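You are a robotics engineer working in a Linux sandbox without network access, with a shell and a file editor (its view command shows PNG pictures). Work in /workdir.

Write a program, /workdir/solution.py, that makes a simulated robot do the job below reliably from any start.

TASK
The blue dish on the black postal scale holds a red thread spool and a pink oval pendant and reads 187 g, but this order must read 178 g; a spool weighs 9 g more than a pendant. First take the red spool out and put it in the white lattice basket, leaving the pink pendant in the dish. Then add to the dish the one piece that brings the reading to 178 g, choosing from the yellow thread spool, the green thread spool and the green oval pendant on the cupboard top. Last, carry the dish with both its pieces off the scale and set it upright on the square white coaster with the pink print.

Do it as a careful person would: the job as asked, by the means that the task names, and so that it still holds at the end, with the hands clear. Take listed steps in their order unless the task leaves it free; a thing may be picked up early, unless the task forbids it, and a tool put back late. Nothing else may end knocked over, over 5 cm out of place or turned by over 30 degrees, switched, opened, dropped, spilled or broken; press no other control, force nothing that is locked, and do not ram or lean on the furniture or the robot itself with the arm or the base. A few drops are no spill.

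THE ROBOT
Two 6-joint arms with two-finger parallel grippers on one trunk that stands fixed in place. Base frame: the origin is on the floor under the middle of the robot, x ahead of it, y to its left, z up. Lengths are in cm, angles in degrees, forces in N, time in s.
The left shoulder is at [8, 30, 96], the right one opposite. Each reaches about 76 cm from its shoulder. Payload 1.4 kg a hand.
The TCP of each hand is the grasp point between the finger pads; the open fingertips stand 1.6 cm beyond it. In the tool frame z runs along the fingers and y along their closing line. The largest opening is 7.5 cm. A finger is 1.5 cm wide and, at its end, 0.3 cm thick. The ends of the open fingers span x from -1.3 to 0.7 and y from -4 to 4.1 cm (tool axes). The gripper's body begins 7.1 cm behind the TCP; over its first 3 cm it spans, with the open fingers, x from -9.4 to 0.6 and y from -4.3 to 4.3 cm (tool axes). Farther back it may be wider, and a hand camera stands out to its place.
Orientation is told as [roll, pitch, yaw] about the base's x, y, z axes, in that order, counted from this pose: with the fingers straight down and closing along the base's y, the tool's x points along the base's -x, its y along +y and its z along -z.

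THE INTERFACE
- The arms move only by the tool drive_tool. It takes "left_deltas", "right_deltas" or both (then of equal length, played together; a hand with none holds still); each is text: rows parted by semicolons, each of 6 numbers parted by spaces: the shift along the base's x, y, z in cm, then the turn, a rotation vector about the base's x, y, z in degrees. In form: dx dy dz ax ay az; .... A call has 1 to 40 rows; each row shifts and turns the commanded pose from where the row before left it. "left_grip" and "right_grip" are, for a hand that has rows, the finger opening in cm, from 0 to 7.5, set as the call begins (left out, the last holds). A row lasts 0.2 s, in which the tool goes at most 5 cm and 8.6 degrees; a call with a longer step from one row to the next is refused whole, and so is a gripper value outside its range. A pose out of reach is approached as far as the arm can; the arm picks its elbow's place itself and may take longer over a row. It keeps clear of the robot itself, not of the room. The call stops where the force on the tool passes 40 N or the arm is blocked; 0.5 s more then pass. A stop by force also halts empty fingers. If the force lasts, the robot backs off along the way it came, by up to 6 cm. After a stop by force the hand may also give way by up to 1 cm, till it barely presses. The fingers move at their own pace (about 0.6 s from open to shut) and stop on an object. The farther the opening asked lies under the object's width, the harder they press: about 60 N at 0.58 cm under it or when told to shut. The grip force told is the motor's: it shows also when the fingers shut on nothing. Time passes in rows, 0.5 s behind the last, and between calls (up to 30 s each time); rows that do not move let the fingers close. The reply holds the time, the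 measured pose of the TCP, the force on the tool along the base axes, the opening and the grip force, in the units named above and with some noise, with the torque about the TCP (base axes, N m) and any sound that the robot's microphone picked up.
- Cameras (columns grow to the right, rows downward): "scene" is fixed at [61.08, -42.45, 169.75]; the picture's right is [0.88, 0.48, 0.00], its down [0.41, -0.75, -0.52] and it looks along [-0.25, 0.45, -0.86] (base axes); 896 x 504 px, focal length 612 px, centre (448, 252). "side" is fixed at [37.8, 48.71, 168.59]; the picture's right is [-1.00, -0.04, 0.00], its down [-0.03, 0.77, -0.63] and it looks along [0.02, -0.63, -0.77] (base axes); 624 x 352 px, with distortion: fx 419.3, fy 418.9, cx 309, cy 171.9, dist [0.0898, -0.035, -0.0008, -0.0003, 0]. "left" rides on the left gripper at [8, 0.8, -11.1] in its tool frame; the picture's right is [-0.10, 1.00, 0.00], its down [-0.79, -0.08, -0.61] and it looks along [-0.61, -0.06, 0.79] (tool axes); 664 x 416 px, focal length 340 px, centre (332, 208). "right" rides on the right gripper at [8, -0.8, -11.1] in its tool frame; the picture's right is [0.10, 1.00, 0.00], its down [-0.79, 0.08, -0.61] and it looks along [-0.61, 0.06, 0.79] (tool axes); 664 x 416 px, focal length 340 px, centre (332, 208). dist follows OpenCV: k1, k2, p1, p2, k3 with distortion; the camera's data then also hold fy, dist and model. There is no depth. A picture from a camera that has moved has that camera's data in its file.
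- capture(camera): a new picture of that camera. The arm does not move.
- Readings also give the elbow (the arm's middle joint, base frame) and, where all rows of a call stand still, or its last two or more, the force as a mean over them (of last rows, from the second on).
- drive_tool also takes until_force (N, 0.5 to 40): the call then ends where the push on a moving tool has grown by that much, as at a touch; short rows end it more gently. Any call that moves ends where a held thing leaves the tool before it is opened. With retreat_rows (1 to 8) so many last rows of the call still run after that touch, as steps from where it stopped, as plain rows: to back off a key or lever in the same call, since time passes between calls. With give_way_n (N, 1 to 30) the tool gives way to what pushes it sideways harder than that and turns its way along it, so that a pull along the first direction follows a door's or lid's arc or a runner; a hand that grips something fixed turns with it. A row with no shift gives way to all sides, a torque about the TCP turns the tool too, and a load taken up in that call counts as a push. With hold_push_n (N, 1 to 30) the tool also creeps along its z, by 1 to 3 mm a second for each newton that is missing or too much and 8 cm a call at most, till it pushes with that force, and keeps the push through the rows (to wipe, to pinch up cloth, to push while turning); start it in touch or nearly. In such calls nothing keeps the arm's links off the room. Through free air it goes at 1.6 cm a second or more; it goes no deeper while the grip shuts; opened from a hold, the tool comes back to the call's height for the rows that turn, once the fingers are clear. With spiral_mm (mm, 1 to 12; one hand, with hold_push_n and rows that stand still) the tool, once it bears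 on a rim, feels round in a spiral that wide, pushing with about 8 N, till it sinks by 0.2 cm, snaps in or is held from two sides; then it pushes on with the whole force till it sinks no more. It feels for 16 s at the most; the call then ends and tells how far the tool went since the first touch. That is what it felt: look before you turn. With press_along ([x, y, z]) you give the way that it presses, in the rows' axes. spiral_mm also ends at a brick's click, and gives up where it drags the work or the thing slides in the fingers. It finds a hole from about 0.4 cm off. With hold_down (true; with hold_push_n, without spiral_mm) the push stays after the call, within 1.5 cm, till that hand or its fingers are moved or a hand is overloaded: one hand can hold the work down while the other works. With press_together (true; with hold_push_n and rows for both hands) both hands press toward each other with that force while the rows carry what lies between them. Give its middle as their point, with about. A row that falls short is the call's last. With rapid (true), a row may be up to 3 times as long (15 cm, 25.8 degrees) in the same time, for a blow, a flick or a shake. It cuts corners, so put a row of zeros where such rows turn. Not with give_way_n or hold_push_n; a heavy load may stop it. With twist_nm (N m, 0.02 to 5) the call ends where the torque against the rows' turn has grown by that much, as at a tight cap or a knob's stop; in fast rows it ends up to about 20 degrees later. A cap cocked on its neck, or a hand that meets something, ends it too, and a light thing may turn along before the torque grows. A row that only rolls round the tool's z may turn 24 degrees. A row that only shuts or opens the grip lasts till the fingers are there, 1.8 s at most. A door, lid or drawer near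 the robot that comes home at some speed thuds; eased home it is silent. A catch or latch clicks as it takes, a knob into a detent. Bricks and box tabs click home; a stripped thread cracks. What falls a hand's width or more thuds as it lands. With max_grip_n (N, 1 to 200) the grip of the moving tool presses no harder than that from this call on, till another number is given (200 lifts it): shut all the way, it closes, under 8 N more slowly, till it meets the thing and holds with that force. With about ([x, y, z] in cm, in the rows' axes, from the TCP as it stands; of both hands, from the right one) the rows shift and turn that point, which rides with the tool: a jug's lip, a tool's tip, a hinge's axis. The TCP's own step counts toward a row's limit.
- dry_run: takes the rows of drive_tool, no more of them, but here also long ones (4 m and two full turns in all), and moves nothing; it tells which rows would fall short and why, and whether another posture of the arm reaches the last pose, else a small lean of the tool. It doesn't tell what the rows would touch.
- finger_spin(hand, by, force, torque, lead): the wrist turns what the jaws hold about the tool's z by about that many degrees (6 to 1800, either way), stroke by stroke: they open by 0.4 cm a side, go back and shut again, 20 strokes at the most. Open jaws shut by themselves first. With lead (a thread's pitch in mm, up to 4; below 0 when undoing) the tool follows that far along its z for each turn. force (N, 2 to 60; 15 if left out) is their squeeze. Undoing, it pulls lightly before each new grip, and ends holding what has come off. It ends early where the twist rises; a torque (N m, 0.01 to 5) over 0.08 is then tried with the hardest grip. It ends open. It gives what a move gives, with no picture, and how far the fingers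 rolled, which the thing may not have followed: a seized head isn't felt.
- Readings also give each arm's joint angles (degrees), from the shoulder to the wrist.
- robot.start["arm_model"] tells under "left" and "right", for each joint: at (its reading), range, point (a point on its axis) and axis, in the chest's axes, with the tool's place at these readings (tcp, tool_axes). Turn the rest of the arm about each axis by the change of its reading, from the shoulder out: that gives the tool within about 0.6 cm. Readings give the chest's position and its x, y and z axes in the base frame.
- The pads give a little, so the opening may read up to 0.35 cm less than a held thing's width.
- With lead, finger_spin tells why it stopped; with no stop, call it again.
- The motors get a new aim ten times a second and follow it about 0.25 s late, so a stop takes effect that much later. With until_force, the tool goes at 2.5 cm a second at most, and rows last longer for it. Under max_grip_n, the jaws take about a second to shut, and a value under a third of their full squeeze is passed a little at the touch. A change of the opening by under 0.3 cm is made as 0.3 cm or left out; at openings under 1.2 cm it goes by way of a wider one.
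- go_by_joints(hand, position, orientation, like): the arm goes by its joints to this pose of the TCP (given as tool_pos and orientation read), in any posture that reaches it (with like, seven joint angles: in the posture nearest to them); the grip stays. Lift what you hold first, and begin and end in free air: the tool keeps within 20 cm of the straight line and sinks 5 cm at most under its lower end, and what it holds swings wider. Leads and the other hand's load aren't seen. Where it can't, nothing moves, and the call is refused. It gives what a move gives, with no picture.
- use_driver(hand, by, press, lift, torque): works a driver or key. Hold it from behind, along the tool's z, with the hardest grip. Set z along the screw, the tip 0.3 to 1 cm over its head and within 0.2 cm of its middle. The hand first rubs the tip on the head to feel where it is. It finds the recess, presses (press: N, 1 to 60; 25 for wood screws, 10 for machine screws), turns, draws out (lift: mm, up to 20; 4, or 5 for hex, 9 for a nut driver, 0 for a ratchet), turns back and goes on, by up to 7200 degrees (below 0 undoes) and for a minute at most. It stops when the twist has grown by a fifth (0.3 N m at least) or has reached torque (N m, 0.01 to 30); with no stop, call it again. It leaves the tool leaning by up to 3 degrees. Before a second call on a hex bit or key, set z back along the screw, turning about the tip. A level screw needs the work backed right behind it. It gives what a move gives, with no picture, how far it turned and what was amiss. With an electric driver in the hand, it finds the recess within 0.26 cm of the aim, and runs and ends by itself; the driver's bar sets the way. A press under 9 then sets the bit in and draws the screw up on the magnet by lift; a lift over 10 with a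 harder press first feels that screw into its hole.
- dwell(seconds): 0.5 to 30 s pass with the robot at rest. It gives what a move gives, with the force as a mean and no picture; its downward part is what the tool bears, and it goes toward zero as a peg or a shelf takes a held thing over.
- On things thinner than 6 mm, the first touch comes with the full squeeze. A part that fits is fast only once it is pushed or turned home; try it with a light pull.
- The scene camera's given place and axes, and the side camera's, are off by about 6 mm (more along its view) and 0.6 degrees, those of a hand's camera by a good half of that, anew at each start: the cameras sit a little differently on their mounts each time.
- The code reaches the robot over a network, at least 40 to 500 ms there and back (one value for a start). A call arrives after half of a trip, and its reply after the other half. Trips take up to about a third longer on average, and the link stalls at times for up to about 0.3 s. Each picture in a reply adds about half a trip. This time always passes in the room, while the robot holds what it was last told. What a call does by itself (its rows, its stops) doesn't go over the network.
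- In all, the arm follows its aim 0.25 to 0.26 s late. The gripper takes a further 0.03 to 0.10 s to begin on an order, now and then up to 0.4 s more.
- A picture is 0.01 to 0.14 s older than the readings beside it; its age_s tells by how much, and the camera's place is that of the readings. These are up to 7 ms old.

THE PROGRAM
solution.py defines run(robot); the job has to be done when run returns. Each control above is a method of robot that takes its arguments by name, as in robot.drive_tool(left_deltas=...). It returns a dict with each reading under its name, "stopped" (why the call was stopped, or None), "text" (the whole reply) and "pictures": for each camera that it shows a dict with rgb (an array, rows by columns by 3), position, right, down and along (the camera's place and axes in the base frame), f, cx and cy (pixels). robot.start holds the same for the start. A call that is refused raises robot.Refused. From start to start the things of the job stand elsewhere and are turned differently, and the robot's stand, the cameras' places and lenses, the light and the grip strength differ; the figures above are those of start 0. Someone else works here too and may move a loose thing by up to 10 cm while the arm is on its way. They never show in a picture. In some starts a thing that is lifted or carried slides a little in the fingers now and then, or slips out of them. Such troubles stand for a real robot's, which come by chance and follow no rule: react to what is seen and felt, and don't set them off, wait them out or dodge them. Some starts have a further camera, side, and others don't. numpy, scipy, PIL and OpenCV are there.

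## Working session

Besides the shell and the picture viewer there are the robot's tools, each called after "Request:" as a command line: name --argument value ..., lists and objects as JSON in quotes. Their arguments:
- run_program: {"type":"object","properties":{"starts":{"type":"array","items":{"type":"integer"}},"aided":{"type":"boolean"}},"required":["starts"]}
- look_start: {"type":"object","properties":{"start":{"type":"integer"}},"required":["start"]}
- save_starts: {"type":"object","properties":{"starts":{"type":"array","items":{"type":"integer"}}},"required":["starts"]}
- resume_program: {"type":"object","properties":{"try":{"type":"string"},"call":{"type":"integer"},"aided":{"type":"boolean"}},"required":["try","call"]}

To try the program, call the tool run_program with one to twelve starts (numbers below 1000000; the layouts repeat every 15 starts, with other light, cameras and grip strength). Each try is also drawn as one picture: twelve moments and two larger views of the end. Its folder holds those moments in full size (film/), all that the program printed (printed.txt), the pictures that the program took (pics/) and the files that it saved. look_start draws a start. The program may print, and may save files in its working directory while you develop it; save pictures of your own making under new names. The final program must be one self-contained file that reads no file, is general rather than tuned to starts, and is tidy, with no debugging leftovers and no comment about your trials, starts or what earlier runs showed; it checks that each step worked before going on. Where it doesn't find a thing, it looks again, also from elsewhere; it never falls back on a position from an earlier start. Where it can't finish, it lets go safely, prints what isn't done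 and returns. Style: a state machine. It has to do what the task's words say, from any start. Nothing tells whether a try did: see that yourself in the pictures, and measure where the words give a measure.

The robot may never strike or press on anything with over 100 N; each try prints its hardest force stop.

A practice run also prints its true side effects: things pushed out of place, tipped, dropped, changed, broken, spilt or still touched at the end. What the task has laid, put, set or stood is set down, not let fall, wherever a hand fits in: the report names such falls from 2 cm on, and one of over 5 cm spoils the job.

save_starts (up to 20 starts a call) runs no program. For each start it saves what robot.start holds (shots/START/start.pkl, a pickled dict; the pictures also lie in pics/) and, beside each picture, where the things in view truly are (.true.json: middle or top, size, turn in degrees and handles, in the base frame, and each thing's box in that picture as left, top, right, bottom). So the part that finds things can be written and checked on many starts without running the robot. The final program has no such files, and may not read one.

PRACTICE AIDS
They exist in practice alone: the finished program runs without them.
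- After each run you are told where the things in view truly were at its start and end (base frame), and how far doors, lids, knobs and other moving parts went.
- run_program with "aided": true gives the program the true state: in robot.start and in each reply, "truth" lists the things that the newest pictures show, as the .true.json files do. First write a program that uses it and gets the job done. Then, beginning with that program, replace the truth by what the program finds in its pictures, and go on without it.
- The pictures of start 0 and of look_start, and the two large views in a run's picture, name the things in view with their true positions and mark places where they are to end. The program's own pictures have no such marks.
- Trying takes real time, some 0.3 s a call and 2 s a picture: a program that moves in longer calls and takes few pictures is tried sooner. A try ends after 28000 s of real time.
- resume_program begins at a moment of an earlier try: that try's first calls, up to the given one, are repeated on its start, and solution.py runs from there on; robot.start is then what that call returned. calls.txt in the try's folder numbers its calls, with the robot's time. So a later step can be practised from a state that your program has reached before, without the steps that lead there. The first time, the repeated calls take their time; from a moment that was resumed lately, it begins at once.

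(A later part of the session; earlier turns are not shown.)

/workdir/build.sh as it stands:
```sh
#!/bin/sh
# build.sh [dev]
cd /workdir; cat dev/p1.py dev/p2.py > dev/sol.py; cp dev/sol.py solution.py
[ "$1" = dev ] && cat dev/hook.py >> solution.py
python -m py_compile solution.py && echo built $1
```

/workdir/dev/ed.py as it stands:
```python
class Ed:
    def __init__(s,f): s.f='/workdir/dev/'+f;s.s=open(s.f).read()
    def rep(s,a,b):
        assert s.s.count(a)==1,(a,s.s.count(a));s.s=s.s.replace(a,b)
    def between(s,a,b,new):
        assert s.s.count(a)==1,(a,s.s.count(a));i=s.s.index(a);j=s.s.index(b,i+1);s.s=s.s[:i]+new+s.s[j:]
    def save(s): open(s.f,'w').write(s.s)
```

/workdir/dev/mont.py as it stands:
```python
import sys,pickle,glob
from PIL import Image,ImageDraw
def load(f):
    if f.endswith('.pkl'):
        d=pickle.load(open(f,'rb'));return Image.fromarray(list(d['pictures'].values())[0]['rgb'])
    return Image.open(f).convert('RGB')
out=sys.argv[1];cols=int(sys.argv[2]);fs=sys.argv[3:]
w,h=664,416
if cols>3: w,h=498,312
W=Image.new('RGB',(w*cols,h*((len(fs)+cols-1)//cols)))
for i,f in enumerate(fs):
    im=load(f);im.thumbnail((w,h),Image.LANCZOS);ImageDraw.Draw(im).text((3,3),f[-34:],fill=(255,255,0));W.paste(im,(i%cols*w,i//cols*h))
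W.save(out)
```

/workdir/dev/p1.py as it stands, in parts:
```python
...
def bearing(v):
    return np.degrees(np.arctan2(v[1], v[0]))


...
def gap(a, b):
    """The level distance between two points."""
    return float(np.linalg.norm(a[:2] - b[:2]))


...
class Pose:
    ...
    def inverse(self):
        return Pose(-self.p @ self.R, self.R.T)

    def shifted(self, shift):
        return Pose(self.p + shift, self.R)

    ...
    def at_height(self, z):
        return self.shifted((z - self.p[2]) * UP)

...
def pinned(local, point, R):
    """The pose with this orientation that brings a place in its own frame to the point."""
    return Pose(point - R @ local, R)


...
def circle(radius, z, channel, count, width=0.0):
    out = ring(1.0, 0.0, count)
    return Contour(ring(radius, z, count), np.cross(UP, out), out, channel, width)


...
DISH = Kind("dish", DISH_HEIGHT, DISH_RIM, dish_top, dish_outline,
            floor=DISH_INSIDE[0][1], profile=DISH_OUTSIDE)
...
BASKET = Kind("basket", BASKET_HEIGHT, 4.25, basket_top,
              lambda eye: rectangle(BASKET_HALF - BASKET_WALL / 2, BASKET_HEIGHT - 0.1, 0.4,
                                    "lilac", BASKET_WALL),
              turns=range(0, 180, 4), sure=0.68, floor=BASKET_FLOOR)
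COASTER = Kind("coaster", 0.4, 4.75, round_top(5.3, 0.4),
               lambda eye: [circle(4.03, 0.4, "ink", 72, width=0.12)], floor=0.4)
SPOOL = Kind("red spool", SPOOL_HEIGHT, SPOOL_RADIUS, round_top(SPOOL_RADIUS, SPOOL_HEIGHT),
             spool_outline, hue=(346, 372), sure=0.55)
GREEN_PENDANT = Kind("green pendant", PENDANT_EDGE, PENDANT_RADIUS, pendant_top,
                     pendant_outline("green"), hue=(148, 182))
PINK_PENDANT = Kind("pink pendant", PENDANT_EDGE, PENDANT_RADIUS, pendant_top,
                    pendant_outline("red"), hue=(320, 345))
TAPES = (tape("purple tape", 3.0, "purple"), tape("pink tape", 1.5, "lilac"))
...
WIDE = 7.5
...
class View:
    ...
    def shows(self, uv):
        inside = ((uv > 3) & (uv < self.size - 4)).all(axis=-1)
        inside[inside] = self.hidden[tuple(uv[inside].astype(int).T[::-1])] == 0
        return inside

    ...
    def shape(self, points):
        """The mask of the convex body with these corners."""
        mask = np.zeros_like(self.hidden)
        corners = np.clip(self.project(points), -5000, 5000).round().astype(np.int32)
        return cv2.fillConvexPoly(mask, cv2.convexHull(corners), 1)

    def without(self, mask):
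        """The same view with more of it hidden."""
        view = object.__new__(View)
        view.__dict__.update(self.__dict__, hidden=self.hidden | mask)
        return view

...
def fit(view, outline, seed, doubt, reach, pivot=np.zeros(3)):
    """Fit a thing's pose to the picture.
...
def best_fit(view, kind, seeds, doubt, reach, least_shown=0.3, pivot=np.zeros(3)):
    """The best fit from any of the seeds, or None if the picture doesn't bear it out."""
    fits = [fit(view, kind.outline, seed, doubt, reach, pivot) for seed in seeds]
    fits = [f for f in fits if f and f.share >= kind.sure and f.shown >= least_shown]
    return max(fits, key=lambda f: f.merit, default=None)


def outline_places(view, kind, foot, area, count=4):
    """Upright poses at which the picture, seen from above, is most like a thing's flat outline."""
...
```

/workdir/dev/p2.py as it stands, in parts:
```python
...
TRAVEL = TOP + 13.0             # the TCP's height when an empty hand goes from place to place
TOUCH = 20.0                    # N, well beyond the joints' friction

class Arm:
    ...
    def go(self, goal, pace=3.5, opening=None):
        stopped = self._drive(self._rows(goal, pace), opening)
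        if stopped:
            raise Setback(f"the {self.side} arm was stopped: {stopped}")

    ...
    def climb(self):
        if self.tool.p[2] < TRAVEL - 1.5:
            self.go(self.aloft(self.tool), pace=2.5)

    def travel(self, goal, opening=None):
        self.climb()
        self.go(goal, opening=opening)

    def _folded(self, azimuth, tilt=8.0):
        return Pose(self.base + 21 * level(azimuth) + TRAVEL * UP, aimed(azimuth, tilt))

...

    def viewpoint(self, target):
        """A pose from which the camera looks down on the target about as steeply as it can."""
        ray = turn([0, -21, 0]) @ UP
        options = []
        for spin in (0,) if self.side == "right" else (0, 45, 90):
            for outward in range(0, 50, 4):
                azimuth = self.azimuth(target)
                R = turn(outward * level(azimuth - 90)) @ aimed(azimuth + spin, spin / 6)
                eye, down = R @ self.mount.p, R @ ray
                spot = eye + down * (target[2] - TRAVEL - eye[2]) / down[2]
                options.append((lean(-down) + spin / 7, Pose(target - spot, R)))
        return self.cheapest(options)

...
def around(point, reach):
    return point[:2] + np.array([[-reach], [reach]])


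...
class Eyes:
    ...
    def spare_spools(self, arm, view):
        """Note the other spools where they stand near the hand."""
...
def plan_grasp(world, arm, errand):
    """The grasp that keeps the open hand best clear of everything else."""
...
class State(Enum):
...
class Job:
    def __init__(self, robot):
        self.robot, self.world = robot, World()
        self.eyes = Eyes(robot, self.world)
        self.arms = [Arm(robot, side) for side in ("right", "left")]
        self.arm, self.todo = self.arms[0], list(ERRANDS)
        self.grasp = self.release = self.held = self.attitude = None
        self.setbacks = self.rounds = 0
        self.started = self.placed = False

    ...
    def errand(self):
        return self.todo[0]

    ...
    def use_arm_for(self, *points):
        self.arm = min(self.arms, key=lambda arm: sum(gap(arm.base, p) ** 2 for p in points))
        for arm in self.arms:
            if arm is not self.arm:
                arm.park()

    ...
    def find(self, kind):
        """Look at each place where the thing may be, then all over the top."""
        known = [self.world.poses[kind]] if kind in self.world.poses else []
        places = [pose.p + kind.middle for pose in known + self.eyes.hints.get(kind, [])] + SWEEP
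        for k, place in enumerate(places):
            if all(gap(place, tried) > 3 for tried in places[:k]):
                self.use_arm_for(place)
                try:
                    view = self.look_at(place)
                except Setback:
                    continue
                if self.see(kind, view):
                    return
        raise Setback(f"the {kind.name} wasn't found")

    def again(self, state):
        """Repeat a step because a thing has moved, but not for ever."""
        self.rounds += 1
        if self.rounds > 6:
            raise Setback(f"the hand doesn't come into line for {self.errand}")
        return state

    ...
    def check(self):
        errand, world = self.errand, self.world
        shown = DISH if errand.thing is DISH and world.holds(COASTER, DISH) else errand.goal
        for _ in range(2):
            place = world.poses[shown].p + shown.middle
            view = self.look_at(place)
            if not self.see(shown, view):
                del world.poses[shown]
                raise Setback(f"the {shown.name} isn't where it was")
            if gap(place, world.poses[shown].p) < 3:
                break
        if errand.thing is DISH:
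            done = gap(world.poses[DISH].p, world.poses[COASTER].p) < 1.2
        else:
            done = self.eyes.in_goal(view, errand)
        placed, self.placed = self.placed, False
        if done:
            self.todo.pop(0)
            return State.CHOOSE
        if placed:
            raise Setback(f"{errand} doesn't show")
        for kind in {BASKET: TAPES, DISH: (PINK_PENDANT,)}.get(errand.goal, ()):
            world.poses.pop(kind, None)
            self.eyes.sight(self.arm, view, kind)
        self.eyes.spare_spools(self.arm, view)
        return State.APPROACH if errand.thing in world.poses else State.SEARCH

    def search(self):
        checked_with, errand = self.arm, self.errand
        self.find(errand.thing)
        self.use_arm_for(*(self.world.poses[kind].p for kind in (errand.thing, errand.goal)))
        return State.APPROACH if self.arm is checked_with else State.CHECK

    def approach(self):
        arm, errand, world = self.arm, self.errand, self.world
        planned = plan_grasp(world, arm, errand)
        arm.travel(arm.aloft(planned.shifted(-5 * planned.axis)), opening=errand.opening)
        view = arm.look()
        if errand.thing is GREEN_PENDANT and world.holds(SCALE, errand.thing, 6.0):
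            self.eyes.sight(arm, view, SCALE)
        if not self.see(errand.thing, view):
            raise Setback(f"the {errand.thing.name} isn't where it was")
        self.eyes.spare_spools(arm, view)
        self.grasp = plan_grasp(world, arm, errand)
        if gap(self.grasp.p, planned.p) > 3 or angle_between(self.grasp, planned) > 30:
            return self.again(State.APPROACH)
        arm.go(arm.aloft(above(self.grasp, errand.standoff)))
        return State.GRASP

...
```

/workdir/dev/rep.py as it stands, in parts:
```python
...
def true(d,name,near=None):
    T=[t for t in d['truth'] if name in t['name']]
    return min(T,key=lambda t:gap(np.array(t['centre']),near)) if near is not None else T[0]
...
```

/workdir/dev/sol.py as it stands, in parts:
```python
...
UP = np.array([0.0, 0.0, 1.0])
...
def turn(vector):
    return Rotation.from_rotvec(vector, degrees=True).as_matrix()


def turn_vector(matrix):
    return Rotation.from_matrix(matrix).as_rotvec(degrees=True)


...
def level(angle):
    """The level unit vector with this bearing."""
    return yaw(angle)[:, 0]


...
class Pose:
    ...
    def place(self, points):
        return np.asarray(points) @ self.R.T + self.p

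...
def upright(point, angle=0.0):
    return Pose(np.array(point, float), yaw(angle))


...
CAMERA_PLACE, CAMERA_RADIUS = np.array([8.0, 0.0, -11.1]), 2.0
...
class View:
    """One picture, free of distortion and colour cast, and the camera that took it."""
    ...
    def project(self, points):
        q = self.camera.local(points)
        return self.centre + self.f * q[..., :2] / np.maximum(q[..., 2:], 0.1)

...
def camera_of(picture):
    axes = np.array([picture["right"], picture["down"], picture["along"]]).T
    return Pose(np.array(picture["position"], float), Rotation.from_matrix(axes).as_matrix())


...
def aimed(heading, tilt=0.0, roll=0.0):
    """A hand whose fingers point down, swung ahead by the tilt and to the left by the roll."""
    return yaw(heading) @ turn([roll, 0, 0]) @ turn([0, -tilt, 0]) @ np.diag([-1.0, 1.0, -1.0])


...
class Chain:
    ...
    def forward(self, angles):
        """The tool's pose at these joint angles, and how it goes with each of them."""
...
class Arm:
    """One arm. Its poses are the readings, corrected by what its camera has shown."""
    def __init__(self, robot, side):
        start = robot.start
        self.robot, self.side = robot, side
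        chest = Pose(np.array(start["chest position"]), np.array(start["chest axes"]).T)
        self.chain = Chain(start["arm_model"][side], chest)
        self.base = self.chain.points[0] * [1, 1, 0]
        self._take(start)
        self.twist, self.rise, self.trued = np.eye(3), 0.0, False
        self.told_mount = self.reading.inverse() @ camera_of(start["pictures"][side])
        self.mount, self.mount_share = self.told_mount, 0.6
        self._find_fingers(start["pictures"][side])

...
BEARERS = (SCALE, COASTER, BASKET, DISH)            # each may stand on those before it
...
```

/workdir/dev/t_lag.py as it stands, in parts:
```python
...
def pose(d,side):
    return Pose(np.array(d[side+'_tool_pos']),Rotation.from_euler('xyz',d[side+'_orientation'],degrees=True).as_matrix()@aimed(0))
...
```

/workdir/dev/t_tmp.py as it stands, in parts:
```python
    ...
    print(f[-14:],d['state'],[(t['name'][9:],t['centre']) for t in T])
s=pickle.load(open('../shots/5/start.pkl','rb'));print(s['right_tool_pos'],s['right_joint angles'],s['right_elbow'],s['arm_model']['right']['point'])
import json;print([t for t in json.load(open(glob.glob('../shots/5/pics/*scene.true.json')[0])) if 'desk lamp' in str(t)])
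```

View /workdir/runs/007_start5/v001_scene.jpg

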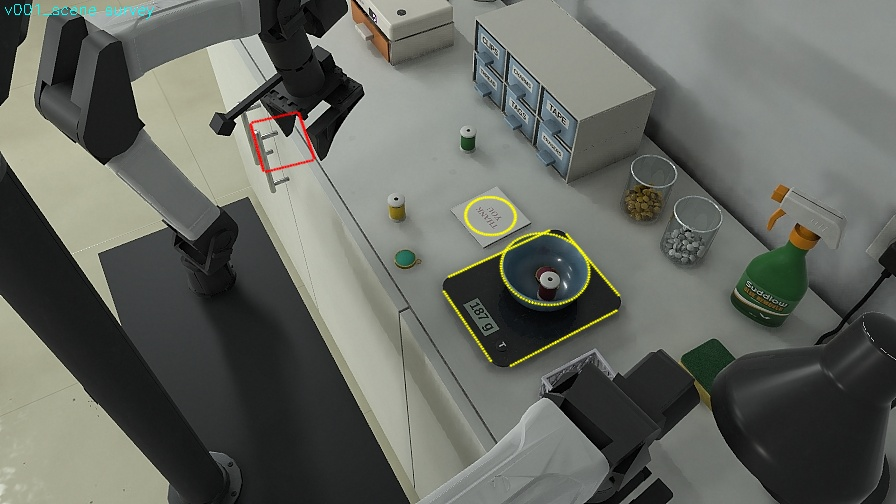

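```bash
cd /workdir && ls shots/5 shots/5/pics; python dev/mont.py /tmp/m.png 2 shots/5/pics/*scene.png shots/5/pics/*side.png shots/14/pics/*scene.png shots/14/pics/*side.png; python - <<'E'
import pickle,numpy as np
np.set_printoptions(precision=2,suppress=True)
d=pickle.load(open('shots/5/start.pkl','rb'))
m=d['arm_model']['right']
for k in m: print(k,np.array(m[k]))
print(d['right_elbow'],d['right_joint angles'])
E
```

```text
shots/5:
pics
start.pkl

shots/5/pics:
000_left.json
000_left.png
000_left.true.json
000_right.json
000_right.png
000_right.true.json
000_scene.json
000_scene.png
000_scene.true.json
000_side.json
000_side.png
000_side.true.json
at [ -0.22   7.94   0.   118.37  53.68  89.5   -0.32]
range [[-148.  173.]
 [ -88.  118.]
 [   0.    0.]
 [   2.  175.]
 [ -88.   88.]
 [   2.  178.]
 [-118.  118.]]
point [[  6.   -30.    -4.09]
 [  8.   -30.01   0.  ]
 [  8.   -30.01   0.  ]
 [ 11.65 -30.02  26.15]
 [ 34.94 -30.11  16.48]
 [ 38.89 -30.13   9.08]
 [ 34.94 -30.08   5.55]]
axis [[ 0.    0.    1.  ]
 [ 0.    1.    0.  ]
 [ 0.    0.    0.  ]
 [ 0.    1.    0.  ]
 [ 0.    1.    0.  ]
 [-1.    0.   -0.  ]
 [ 0.    0.01 -1.  ]]
slides [False False False False False False False]
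tcp [ 30.55 -29.98  -7.56]
tool_axes [[-1.   -0.   -0.  ]
 [-0.    1.    0.01]
 [ 0.    0.01 -1.  ]]
[11.6, -29.98, 122.09] [-0.2, 7.9, 0.0, 118.4, 53.7, 89.5, -0.3]
```

```bash
cd /workdir/dev && python - <<'E'
import pickle,numpy as np
np.set_printoptions(precision=1,suppress=True,linewidth=200)
from sol import *
for s in range(0,20):
    try: d=pickle.load(open(f'../shots/{s}/start.pkl','rb'))
    except Exception as e: continue
    print(s,[(k,np.array(v['position'])) for k,v in d['pictures'].items() if k in('scene','side')])
d=pickle.load(open('../shots/5/start.pkl','rb'))
class R: start=d
arm=Arm(R,'right'); ch=arm.chain
def ik(goal):
    angles, weights = ch.home, np.repeat([1.0, 0.3], 3)
    for _ in range(40):
        tool, slopes = ch.forward(angles)
        error = weights * np.r_[goal.p - tool.p, turn_vector(goal.R @ tool.R.T)]
        slopes = weights[:, None] * slopes
        step = np.linalg.solve(slopes.T @ slopes + 1e-4 * np.eye(6), slopes.T @ error)
        angles = angles + step * min(1.0, 25 / abs(step).max())
    link=upright([0,0,0]);pts=[]
    for point, axis, Rm in zip(ch.points, ch.axes, turn(ch.axes * (angles - ch.home)[:, None])):
        pts.append(link.place(point)); link = link @ Pose(point - Rm @ point, Rm)
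    return angles,pts,np.linalg.norm(error)
for r,tilt,z in ((24.5,0,88.5),(21,0,90),(21,0,98),(21,8,98),(21,15,90),(21,20,90),(21,20,98),(21,25,98),(18,10,98),(18,15,98),(18,15,90),(16,10,98),(16,0,98)):
    g=Pose(arm.base+r*level(0)+z*UP,aimed(0,tilt)); a,p,e=ik(g)
    print(r,tilt,z,a,'elbow',p[2][[0,2]],'j4',p[3][[0,2]],'j5',p[4][[0,2]],'cam',g.place(CAMERA_PLACE)[[0,2]],round(e,2))
E
```

```text
0 [('scene', array([ 61.1, -42.5, 169.8])), ('side', array([ 37.8,  48.7, 168.6]))]
1 [('scene', array([ 81. ,  34.1, 167.9])), ('side', array([ 12.2,  34.4, 167.9]))]
2 [('scene', array([ 24.3,  80.4, 187.3])), ('side', array([ 70.2,  45.6, 162.4]))]
3 [('scene', array([ 78.2,  51.4, 155.9])), ('side', array([ 19.1, 117.4, 203.1]))]
4 [('scene', array([ 64.5, -50.2, 164. ])), ('side', array([ 50.5,  53.6, 164.1]))]
5 [('scene', array([  6.7, -38.9, 169.7])), ('side', array([ 55.8,  39.1, 169.7]))]
6 [('scene', array([ 57.6,  46. , 168.1])), ('side', array([ 22.3, -46. , 168.1]))]
7 [('scene', array([ 68. ,  56.4, 156.1])), ('side', array([  1.2, -45.4, 156. ]))]
9 [('scene', array([ 67.6,  60.9, 153.2])), ('side', array([ -9.8, 109.8, 197.9]))]
10 [('scene', array([  2.5,  53.6, 199.8])), ('side', array([ 20. , -40.9, 171.3]))]
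11 [('scene', array([ 73. ,  43.5, 165.1])), ('side', array([ 69.8, -45.8, 165.1]))]
12 [('scene', array([ 38.6,  91.5, 174.7])), ('side', array([ 38.3, 163.2, 229.1]))]
13 [('scene', array([ 62.6,  48.3, 165.4])), ('side', array([ 76.7, -38.8, 165.4]))]
14 [('scene', array([ 69.5, -38.2, 166.8])), ('side', array([ 59.6,  44.4, 166.8]))]
15 [('scene', array([ 73.7, -39.5, 166.7])), ('side', array([ 64. ,  45.1, 166.7]))]
16 [('scene', array([ 78.7,  39.4, 166.1])), ('side', array([ 70.6, -45. , 166.1]))]
17 [('scene', array([ 71.1, -33.4, 169.6])), ('side', array([ 70.1,  34.8, 169.6]))]
18 [('scene', array([ 78.5, -43.5, 164.4])), ('side', array([ 69.5,  47.2, 164.5]))]
19 [('scene', array([ 74.1,  43.5, 162. ])), ('side', array([ -2. , -45.9, 162. ]))]
24.5 0 88.5 [  0.    7.8 118.4  53.8  90.    0. ] elbow [ 11.6 122.2] j4 [ 34.9 112.5] j5 [ 38.8 105.1] cam [22.5 99.6] 0.0
21 0 90 [  0.   -0.9 124.   56.9  90.    0. ] elbow [  7.6 122.4] j4 [ 31.4 114. ] j5 [ 35.3 106.6] cam [ 19.  101.1] 0.0
21 0 98 [  0.   -4.  108.4  75.5  90.    0. ] elbow [  6.2 122.4] j4 [ 31.4 122. ] j5 [ 35.3 114.6] cam [ 19.  109.1] 0.0
21 8 98 [  0.  -11.4 114.   69.4  90.    0. ] elbow [  2.8 121.9] j4 [ 28.  122.4] j5 [ 32.9 115.6] cam [ 17.5 107.9] 0.0
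21 15 90 [  0.  -15.8 135.8  45.   90.    0. ] elbow [  0.8 121.4] j4 [ 25.  114.4] j5 [ 30.8 108.2] cam [16.4 98.7] 0.0
21 20 90 [  0.  -20.9 139.8  41.1  90.    0. ] elbow [ -1.4 120.7] j4 [ 22.9 114.1] j5 [ 29.1 108.5] cam [15.7 97.7] 0.0
21 20 98 [  0.  -22.8 122.6  60.2  90.    0. ] elbow [ -2.2 120.3] j4 [ 22.9 122.1] j5 [ 29.1 116.5] cam [ 15.7 105.7] 0.0
21 25 98 [  0.  -27.8 126.4  56.4  90.    0. ] elbow [ -4.3 119.4] j4 [ 20.8 121.6] j5 [ 27.5 116.6] cam [ 15.1 104.7] 0.0
18 10 98 [  0.  -20.  120.1  69.9  90.    0. ] elbow [ -1.  120.8] j4 [ 24.2 122.4] j5 [ 29.3 115.8] cam [ 14.2 107.5] 0.0
18 15 98 [  0.  -24.8 123.2  66.7  90.    0. ] elbow [ -3.1 120. ] j4 [ 22.  122.4] j5 [ 27.8 116.2] cam [ 13.4 106.7] 0.0
18 15 90 [  0.  -23.4 140.7  47.8  90.    0. ] elbow [ -2.5 120.2] j4 [ 22.  114.4] j5 [ 27.8 108.2] cam [13.4 98.7] 0.0
16 10 98 [  0.  -24.5 122.8  71.7  90.    0. ] elbow [ -3. 120.] j4 [ 22.2 122.4] j5 [ 27.3 115.8] cam [ 12.2 107.5] 0.0
16 0 98 [  0.  -15.  117.5  77.4  90.    0. ] elbow [  1.2 121.5] j4 [ 26.4 122. ] j5 [ 30.3 114.6] cam [ 14.  109.1] 0.0
```

View /tmp/m.png

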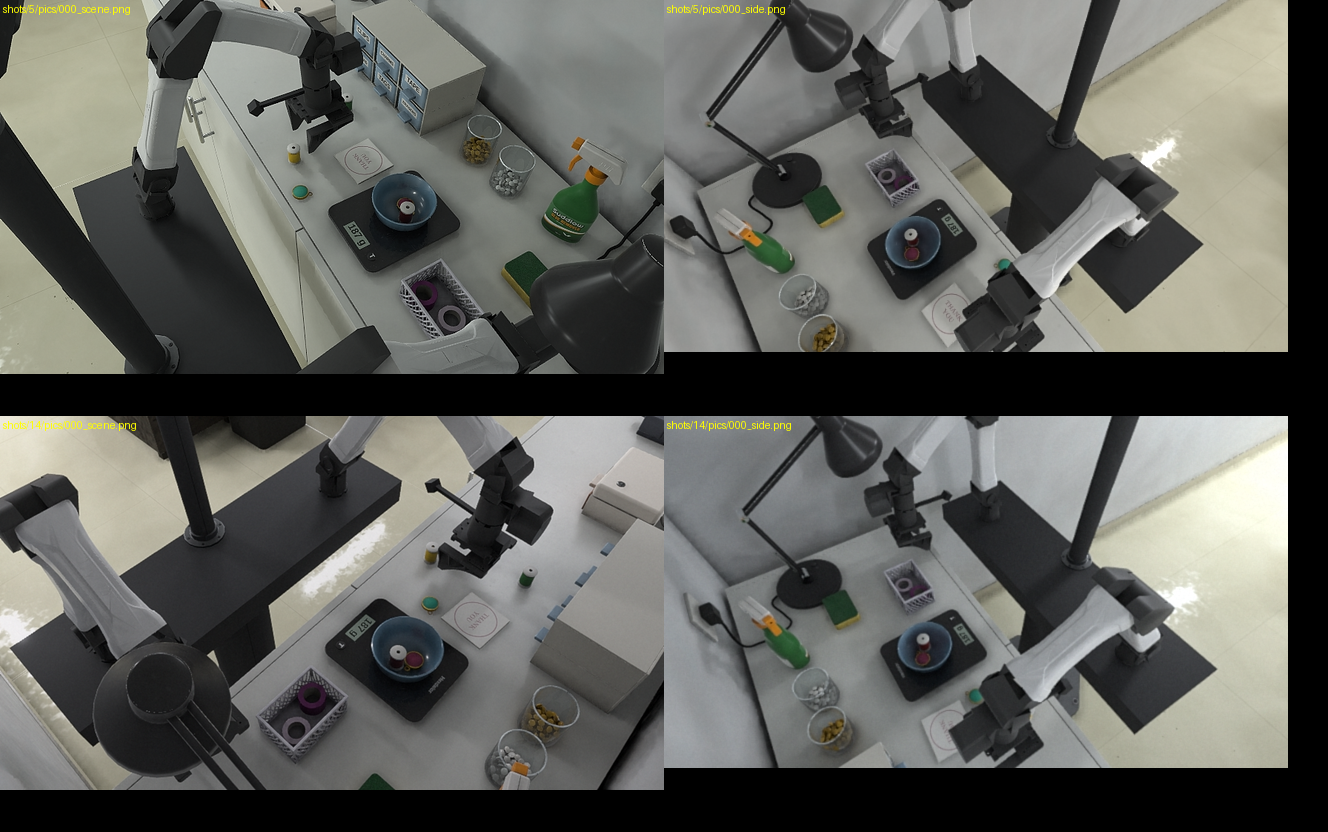

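```bash
cd /workdir && grep -n "tape" runs/007_start6/log.txt | cut -c1-150; cat dev/rep.py; cd dev; python - <<'E'
import glob,pickle,numpy as np,cv2
from sol import *
from rep import *
ims=[]
for f in sorted(glob.glob('../runs/00[67]_start*/v00[23]_right.pkl')):
    d=pickle.load(open(f,'rb'))
    if d['state']!='check': continue
    p=d['cap']['pictures']['right']; v=View(p,Pose(*d['tool'])@Pose(*d['mount']))
    c=v.project(Pose(*d['world']['basket']).p+1.5*UP).astype(int)
    x0,y0=max(c[0]-130,0),max(c[1]-90,0)
    a=p['rgb'][y0:y0+180,x0:x0+260]; ch=np.clip(v.channels['lilac'][y0:y0+180,x0:x0+260]*200,0,255).astype(np.uint8)
    im=np.vstack([a,np.dstack([ch]*3)]).copy(); cv2.putText(im,f.split('/')[2],(2,12),0,0.45,(255,255,0),1)
    ims.append(cv2.resize(im,(260,360)))
while len(ims)%5: ims.append(ims[0]*0)
cv2.imwrite('/tmp/m.png',np.vstack([np.hstack(ims[i:i+5]) for i in range(0,len(ims),5)])[:,:,::-1])
E
```

```text
19:   fit purple tape [ 45.73 -17.61  85.28] lean 0.4 share 1.00 shown 1.00 err [-0.07  0.1  -0.02] true tilt 0
20:   NOFIT pink tape 4 [ 47.66 -23.37  85.3 ] share 0.33 shown 1.00
74:   fit purple tape [ 45.83 -17.86  85.3 ] lean 0.2 share 0.67 shown 1.00 err [ 0.04 -0.16 -0.  ] true tilt 0
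86:   fit purple tape [ 45.77 -17.75  85.3 ] lean 0.2 share 0.61 shown 1.00 err [-0.03 -0.05 -0.  ] true tilt 0
import sys,pickle,glob;sys.path.insert(0,'/workdir/dev')
import sol
from sol import *
from calib import tile
np.set_printoptions(precision=2,suppress=True,linewidth=220)
def load(f):
    d=pickle.load(open(f,'rb'));pic=list(d['cap']['pictures'].values())[0];tool=Pose(*d['tool'])
    d['pic']=pic;d['tool']=tool;d['mount']=Pose(*d['mount']);d['view']=View(pic,tool@d['mount']).without_hand(tool,d['opening'])
    d['truth']=d['cap'].get('truth');return d
def true(d,name,near=None):
    T=[t for t in d['truth'] if name in t['name']]
    return min(T,key=lambda t:gap(np.array(t['centre']),near)) if near is not None else T[0]
def draw(im,v,cs,pose,col=(255,255,0),s=1):
    for c in cs:
        for u in v.project(pose.place(c.points)):
            if abs(u).max()<3000: cv2.circle(im,tuple((((u+.5)*s-.5)*16).astype(int).tolist()),14,col,-1,cv2.LINE_AA,4)
```

View /tmp/m.png

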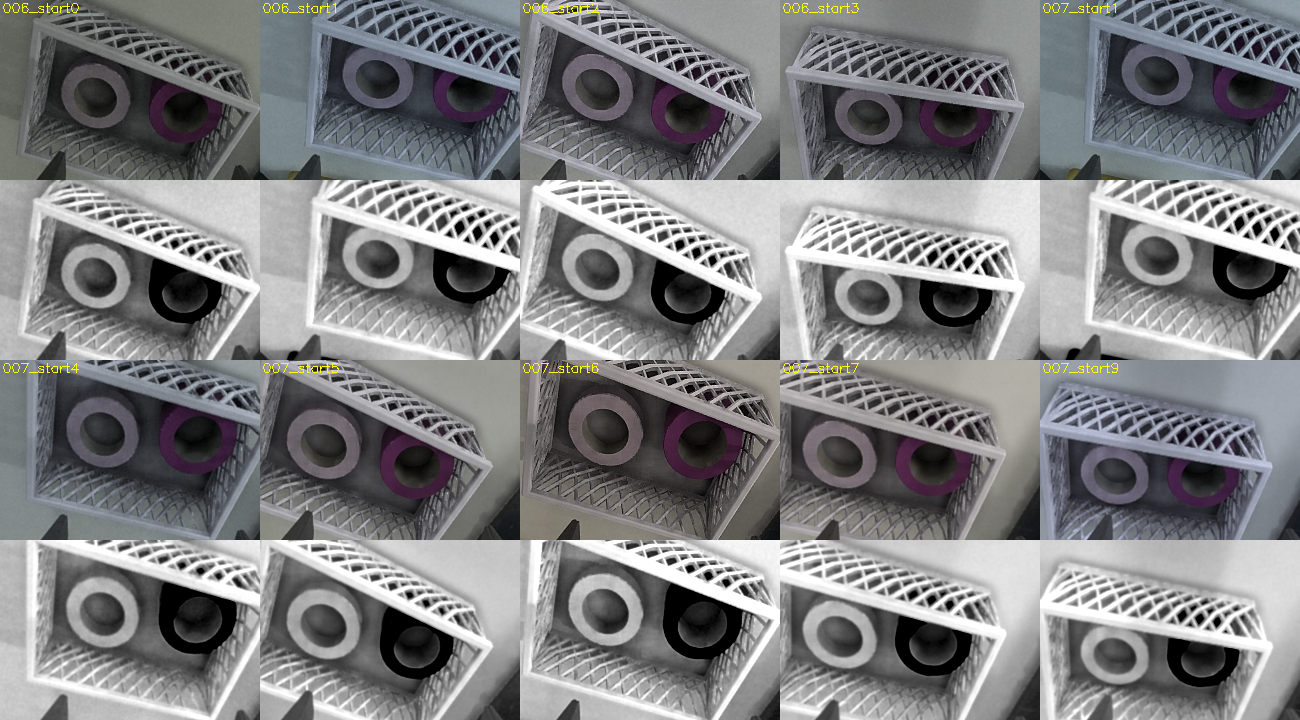

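```bash
cd /workdir/dev; cat > t_tape.py <<'E'
from rep import *
def tape2(name,height,channel,inner):
    def outline(eye):
        hole=circle(inner,height,channel,28)
        return [circle(2.4,height,channel,36),replace(hole,out=-hole.out)]
    return outline
for f in sorted(glob.glob('../runs/00[67]_start*/v00[23]_right.pkl')):
    d=load(f)
    if d['state']!='check': continue
    v=d['view']; b=best_fit(v,BASKET,outline_places(v,BASKET,85,around(d['world']['basket'][0],4)),[2,2,1.2,4,4,10],.8)
    v.camera=upright(b.pose.p*[1,1,0]+85*UP,bearing(b.pose.R[:,0]))@b.pose.inverse()@v.camera
    out=[]
    for k,ch in zip(TAPES,('purple','lilac')):
        seeds=outline_places(v,k,85.3,around(b.pose.p,4.5))
        for o in (k.outline,tape2(k.name,k.height,ch,1.5),tape2(k.name,k.height,ch,1.4),tape2(k.name,k.height,ch,1.6)):
            fs=[fit(v,o,s,[2,2,.15,1,1,20],.7) for s in seeds]; fs=sorted([round(float(x.share),2) for x in fs if x])[::-1]
            out.append(fs[:2])
    print(f.split('/')[2],out)
E
python t_tape.py
```

```text
006_start0 [[0.86, 0.81], [0.81, 0.75], [0.56, 0.53], [0.7, 0.08], [1.0, 0.31], [1.0, 0.28], [0.8, 0.31], [0.75, 0.38]]
006_start1 [[0.69, 0.69], [0.66, 0.61], [0.44, 0.44], [0.62, 0.61], [0.94, 0.31], [0.62, 0.22], [0.62, 0.25], [0.61, 0.45]]
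006_start2 [[0.81, 0.78], [0.72, 0.67], [0.47, 0.47], [0.61, 0.55], [1.0, 0.36], [0.27, 0.25], [0.8, 0.31], [0.47, 0.31]]
006_start3 [[0.69, 0.69], [0.67, 0.66], [0.45, 0.36], [0.59, 0.58], [0.72, 0.42], [0.89, 0.23], [0.75, 0.28], [0.48, 0.27]]
007_start1 [[0.69, 0.69], [0.66, 0.55], [0.42, 0.38], [0.61, 0.55], [0.94, 0.31], [0.53, 0.28], [0.62, 0.28], [0.45, 0.25]]
007_start4 [[1.0, 0.0], [0.84, 0.77], [0.61, 0.58], [0.42, 0.12], [1.0, 0.52], [1.0, 0.41], [0.81, 0.27], [0.73, 0.36]]
007_start5 [[1.0, 1.0], [0.84, 0.84], [0.58, 0.56], [0.77, 0.75], [1.0, 1.0], [1.0, 0.72], [0.78, 0.75], [0.66, 0.48]]
007_start6 [[1.0, 1.0], [0.86, 0.84], [0.58, 0.55], [0.78, 0.73], [0.33, 0.28], [1.0, 0.28], [0.67, 0.27], [0.44, 0.29]]
007_start7 [[0.81, 0.81], [0.72, 0.7], [0.52, 0.52], [0.7, 0.36], [1.0, 0.36], [0.97, 0.25], [0.89, 0.25], [0.58, 0.22]]
007_start9 [[0.72, 0.69], [0.7, 0.67], [0.44, 0.41], [0.58, 0.58], [0.83, 0.47], [0.67, 0.2], [0.8, 0.23], [0.91, 0.28]]
```

```bash
cd /workdir/dev; cat > t_tape.py <<'E'
from rep import *
for f in sorted(glob.glob('../runs/00[67]_start*/v00[23]_right.pkl')):
    d=load(f)
    if d['state']!='check': continue
    v=d['view']; b=best_fit(v,BASKET,outline_places(v,BASKET,85,around(d['world']['basket'][0],4)),[2,2,1.2,4,4,10],.8)
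    B=upright(b.pose.p*[1,1,0]+85*UP,bearing(b.pose.R[:,0])); v.camera=B@b.pose.inverse()@v.camera
    rim=np.array([[x,y,6] for x in(-5.85,5.85) for y in(-3.85,3.85)])
    v2=v.without(1-v.shape(B.place(rim)))
    out=[]
    for k,name in zip(TAPES,('purple paper','pink paper')):
        t=np.array(true(d,name)['centre'])-true(d,'basket')['centre']+B.p
        for vv in (v,v2):
            seeds=outline_places(vv,k,85.3,around(b.pose.p,4.5))
            fs=[fit(vv,k.outline,s,[2,2,.15,1,1,20],.7) for s in seeds]
            out.append(' '.join('%.1f:%.2f/%.2f'%(gap(s.p,t),x.share if x else 0,x.shown if x else 0) for s,x in zip(seeds[:2],fs)))
    print(f.split('/')[2],' | '.join(out))
E
python t_tape.py
```

```text
006_start0 0.3:0.81/1.00 0.7:0.86/1.00 | 0.3:1.00/0.81 0.7:1.00/0.81 | 0.1:1.00/1.00 4.0:0.31/1.00 | 0.1:1.00/1.00 3.9:0.00/0.00
006_start1 0.3:0.69/1.00 0.8:0.69/1.00 | 0.3:0.96/0.72 3.6:0.00/0.00 | 0.1:0.94/1.00 3.7:0.22/1.00 | 0.1:0.94/1.00 3.7:0.31/0.72
006_start2 0.2:0.78/1.00 1.0:0.81/1.00 | 0.2:0.93/0.83 0.9:1.00/0.81 | 0.3:1.00/1.00 4.0:0.22/1.00 | 0.1:0.42/1.00 3.9:0.00/0.00
006_start3 0.2:0.67/1.00 1.1:0.69/1.00 | 0.2:1.00/0.72 0.9:0.93/0.75 | 0.1:0.72/1.00 4.0:0.28/1.00 | 0.1:0.94/1.00 3.3:0.25/1.00
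007_start1 0.3:0.69/1.00 0.8:0.69/1.00 | 0.3:0.93/0.75 3.6:0.00/0.00 | 0.1:0.94/1.00 3.7:0.22/1.00 | 0.1:0.94/1.00 3.7:0.33/0.75
007_start4 0.3:0.00/1.00 0.7:1.00/1.00 | 0.3:0.90/0.86 0.7:0.61/0.86 | 0.1:1.00/1.00 4.2:0.25/1.00 | 0.1:1.00/1.00 0.9:1.00/1.00
007_start5 0.2:1.00/1.00 1.0:1.00/1.00 | 0.2:1.00/0.86 1.0:0.31/0.89 | 0.3:1.00/1.00 3.6:0.25/1.00 | 0.1:1.00/1.00 3.6:0.25/1.00
007_start6 0.2:1.00/1.00 0.9:1.00/1.00 | 0.2:1.00/0.86 3.6:0.00/0.00 | 0.1:0.33/1.00 4.3:0.28/1.00 | 0.1:0.33/1.00 4.1:0.00/0.00
007_start7 0.3:0.81/1.00 0.7:0.81/1.00 | 0.3:1.00/0.75 0.7:1.00/0.75 | 0.1:1.00/1.00 3.8:0.28/1.00 | 0.1:1.00/1.00 3.2:0.28/1.00
007_start9 0.4:0.72/1.00 0.7:0.69/1.00 | 0.4:0.86/0.78 0.7:0.89/0.78 | 0.1:0.83/1.00 3.7:0.19/1.00 | 0.1:0.83/1.00 3.7:0.00/0.00
```

```bash
cd /workdir/dev; cp sol.py sol_old.py; python - <<'E'
from ed import Ed
e=Ed('p1.py')
e.between("        noise = pixels / 5\n","    if (strayed ** 2 * prior).max() > 16:",'''        placed, centre = pose.place(points), pose.place(pivot)
        error = miss = ((view.project(placed) - uv) * normals).sum(1)
        slope = view.slope(placed, normals)
        jacobian = np.c_[slope, np.radians(np.cross(placed - centre, slope))]
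        strayed = np.r_[centre - seed.place(pivot), turn_vector(pose.R @ seed.R.T)]
        for _ in range(4):
            weight = 0.4 / ((pixels / 5) ** 2 + error ** 2)
            step = -np.linalg.solve(jacobian.T * weight @ jacobian + np.diag(prior),
                                    jacobian.T @ (weight * miss) + prior * strayed)
            error = miss + jacobian @ step
        pose = pinned(pivot, centre + step[:3], turn(step[3:]) @ pose.R)
''')
e.save()
E
cd ..; ./build.sh dev; cd dev; python t_tape.py; cat > t_cmp.py <<'E'
from rep import *
import sol_old, collections
rng=np.random.default_rng(0); res=collections.defaultdict(list)
K={k.name:k for k in (DISH,COASTER,BASKET,SPOOL,GREEN_PENDANT,PINK_PENDANT)}
for f in sorted(glob.glob('../runs/007_start*/v*.pkl')):
    d=load(f); v=d['view']
    for n,k in K.items():
        if n not in d['world']: continue
        P=Pose(*d['world'][n])
        if not v.shows(v.project(P.place(k.middle)[None]))[0]: continue
        for rep in range(2):
            s=P.shifted(rng.normal(0,.2,3)*[1,1,0]); db=[2,2,.5,1.5,1.5,10] if k in BEARERS else [2,2,.15,1,1,20]
            a=sol_old.fit(v,k.outline,s,db,.7); b=fit(v,k.outline,s,db,.7)
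            a=a.share if a else 0; b=b.share if b else 0
            if max(a,b)>.6: res[n].append((a,b))
for n,r in res.items():
    r=np.array(r); print(n,len(r),r.mean(0),'old better by .15:',(r[:,0]>r[:,1]+.15).sum(),'new better:',(r[:,1]>r[:,0]+.15).sum())
E
python t_cmp.py
```

```text
built dev
006_start0 0.3:0.83/1.00 0.7:0.83/1.00 | 0.3:0.97/0.81 0.7:0.97/0.81 | 0.1:1.00/1.00 4.0:0.31/1.00 | 0.1:1.00/1.00 3.9:0.00/0.00
006_start1 0.3:0.64/1.00 0.8:0.64/1.00 | 0.3:0.88/0.72 3.6:0.00/0.00 | 0.1:0.94/1.00 3.7:0.25/1.00 | 0.1:0.94/1.00 3.7:0.35/0.72
006_start2 0.2:0.69/1.00 1.0:0.69/1.00 | 0.2:0.83/0.83 0.9:0.83/0.83 | 0.3:1.00/1.00 4.0:0.22/1.00 | 0.1:1.00/1.00 3.9:0.32/0.78
006_start3 0.2:0.64/1.00 0.9:0.64/1.00 | 0.2:0.92/0.72 0.9:0.92/0.72 | 0.1:0.94/1.00 4.0:0.31/1.00 | 0.1:0.94/1.00 3.3:0.25/1.00
007_start1 0.3:0.69/1.00 0.8:0.69/1.00 | 0.3:0.93/0.75 3.6:0.00/0.00 | 0.1:0.94/1.00 3.7:0.25/1.00 | 0.1:0.94/1.00 3.7:0.33/0.75
007_start4 0.3:1.00/1.00 0.7:1.00/1.00 | 0.3:1.00/0.89 0.7:1.00/0.89 | 0.1:1.00/1.00 4.2:0.33/1.00 | 0.1:1.00/1.00 0.9:1.00/1.00
007_start5 0.2:1.00/1.00 1.0:1.00/1.00 | 0.2:1.00/0.86 1.0:1.00/0.86 | 0.3:1.00/1.00 3.6:0.28/1.00 | 0.3:1.00/1.00 3.6:0.28/1.00
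007_start6 0.2:0.94/1.00 0.9:0.94/1.00 | 0.2:1.00/0.86 3.6:0.00/0.00 | 0.1:1.00/1.00 4.6:0.25/1.00 | 0.1:1.00/1.00 4.1:0.00/0.00
007_start7 0.3:0.81/1.00 0.7:0.81/1.00 | 0.3:1.00/0.75 0.7:1.00/0.75 | 0.1:1.00/1.00 3.8:0.25/1.00 | 0.1:1.00/1.00 3.2:0.28/1.00
007_start9 0.4:0.69/1.00 0.7:0.69/1.00 | 0.4:1.00/0.75 0.7:0.96/0.75 | 0.1:0.86/1.00 3.7:0.19/1.00 | 0.1:0.86/1.00 3.7:0.00/0.00
dish 226 [0.9  0.91] old better by .15: 0 new better: 5
basket 43 [0.85 0.86] old better by .15: 0 new better: 1
red spool 31 [0.72 0.73] old better by .15: 0 new better: 1
green pendant 78 [0.8  0.84] old better by .15: 2 new better: 10
pink pendant 67 [0.73 0.75] old better by .15: 0 new better: 3
coaster 120 [0.93 0.93] old better by .15: 0 new better: 0
```

```bash
cd /workdir/dev; python - <<'E'
from ed import Ed
e=Ed('p2.py')
e.between("    def travel(self, goal, opening=None):","    def viewpoint(self, target):",'''    def _folded(self, azimuth):
        return Pose(self.base + FOLDED * level(azimuth) + TRAVEL * UP, aimed(azimuth, 22))

    @property
    def parked(self):
        return gap(self.tool.p, self.base) < FOLDED + 2

    def travel(self, goal, opening=None):
        """Go there at travelling height. A folded arm first swings round to face the goal."""
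        self.climb()
        if self.parked:
            self.go(self._folded(self.azimuth(goal.p)))
        self.go(goal, opening=opening)

    def leave_start(self):
        """Draw the right hand back from the cupboard before it rises, as a lamp hangs above it."""
        if self.side == "right":
            self.go(self._folded(0).at_height(self.tool.p[2] + 1.5))
        self.park()

    def park(self):
        self.climb()
        for azimuth in (self.azimuth(self.tool.p), 0 if self.side == "right" else 15):
            if gap(self.tool.p, self._folded(azimuth).p) > 2:
                self.go(self._folded(azimuth), opening=WIDE)

''')
e.rep("TOUCH = 20.0 ","FOLDED = 20.0                   # its distance from the arm's foot when the arm is parked\nTOUCH = 20.0 ")
e.rep("""        self.arm = min(self.arms, key=lambda arm: sum(gap(arm.base, p) ** 2 for p in points))
""","""        \"\"\"Take the arm that has to reach least far, but don't change arms for a trifle.\"\"\"
        self.arm = min(self.arms, key=lambda arm: max(gap(arm.base, p) for p in points)
                       - 2 * (arm is self.arm))
""")
e.rep("""                self.use_arm_for(place)
                try:""","""                if gap(self.arm.base, place) > 60:
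                    self.use_arm_for(place)
                try:""")
e.rep("""        checked_with, errand = self.arm, self.errand
        self.find(errand.thing)
        self.use_arm_for(*(self.world.poses[kind].p for kind in (errand.thing, errand.goal)))
        return State.APPROACH if self.arm is checked_with else State.CHECK
""","""        self.find(self.errand.thing)
        return State.APPROACH
""")
e.rep("""        arm, errand, world = self.arm, self.errand, self.world
        planned = plan_grasp(world, arm, errand)
""","""        errand, world = self.errand, self.world
        self.use_arm_for(world.poses[errand.thing].p, world.poses[errand.goal].p)
        if self.arm is not self.checked_with:
            return self.again(State.CHECK)
        arm = self.arm
        planned = plan_grasp(world, arm, errand)
""")
e.rep("""        self.eyes.spare_spools(self.arm, view)
        return State.APPROACH if""","""        self.eyes.spare_spools(self.arm, view)
        self.checked_with = self.arm
        return State.APPROACH if""")
e.rep("self.grasp = self.release = self.held = self.attitude = None","self.checked_with = self.grasp = self.release = self.held = self.attitude = None")
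e.save()
E
cd ..; ./build.sh dev
```

```text
built dev
```

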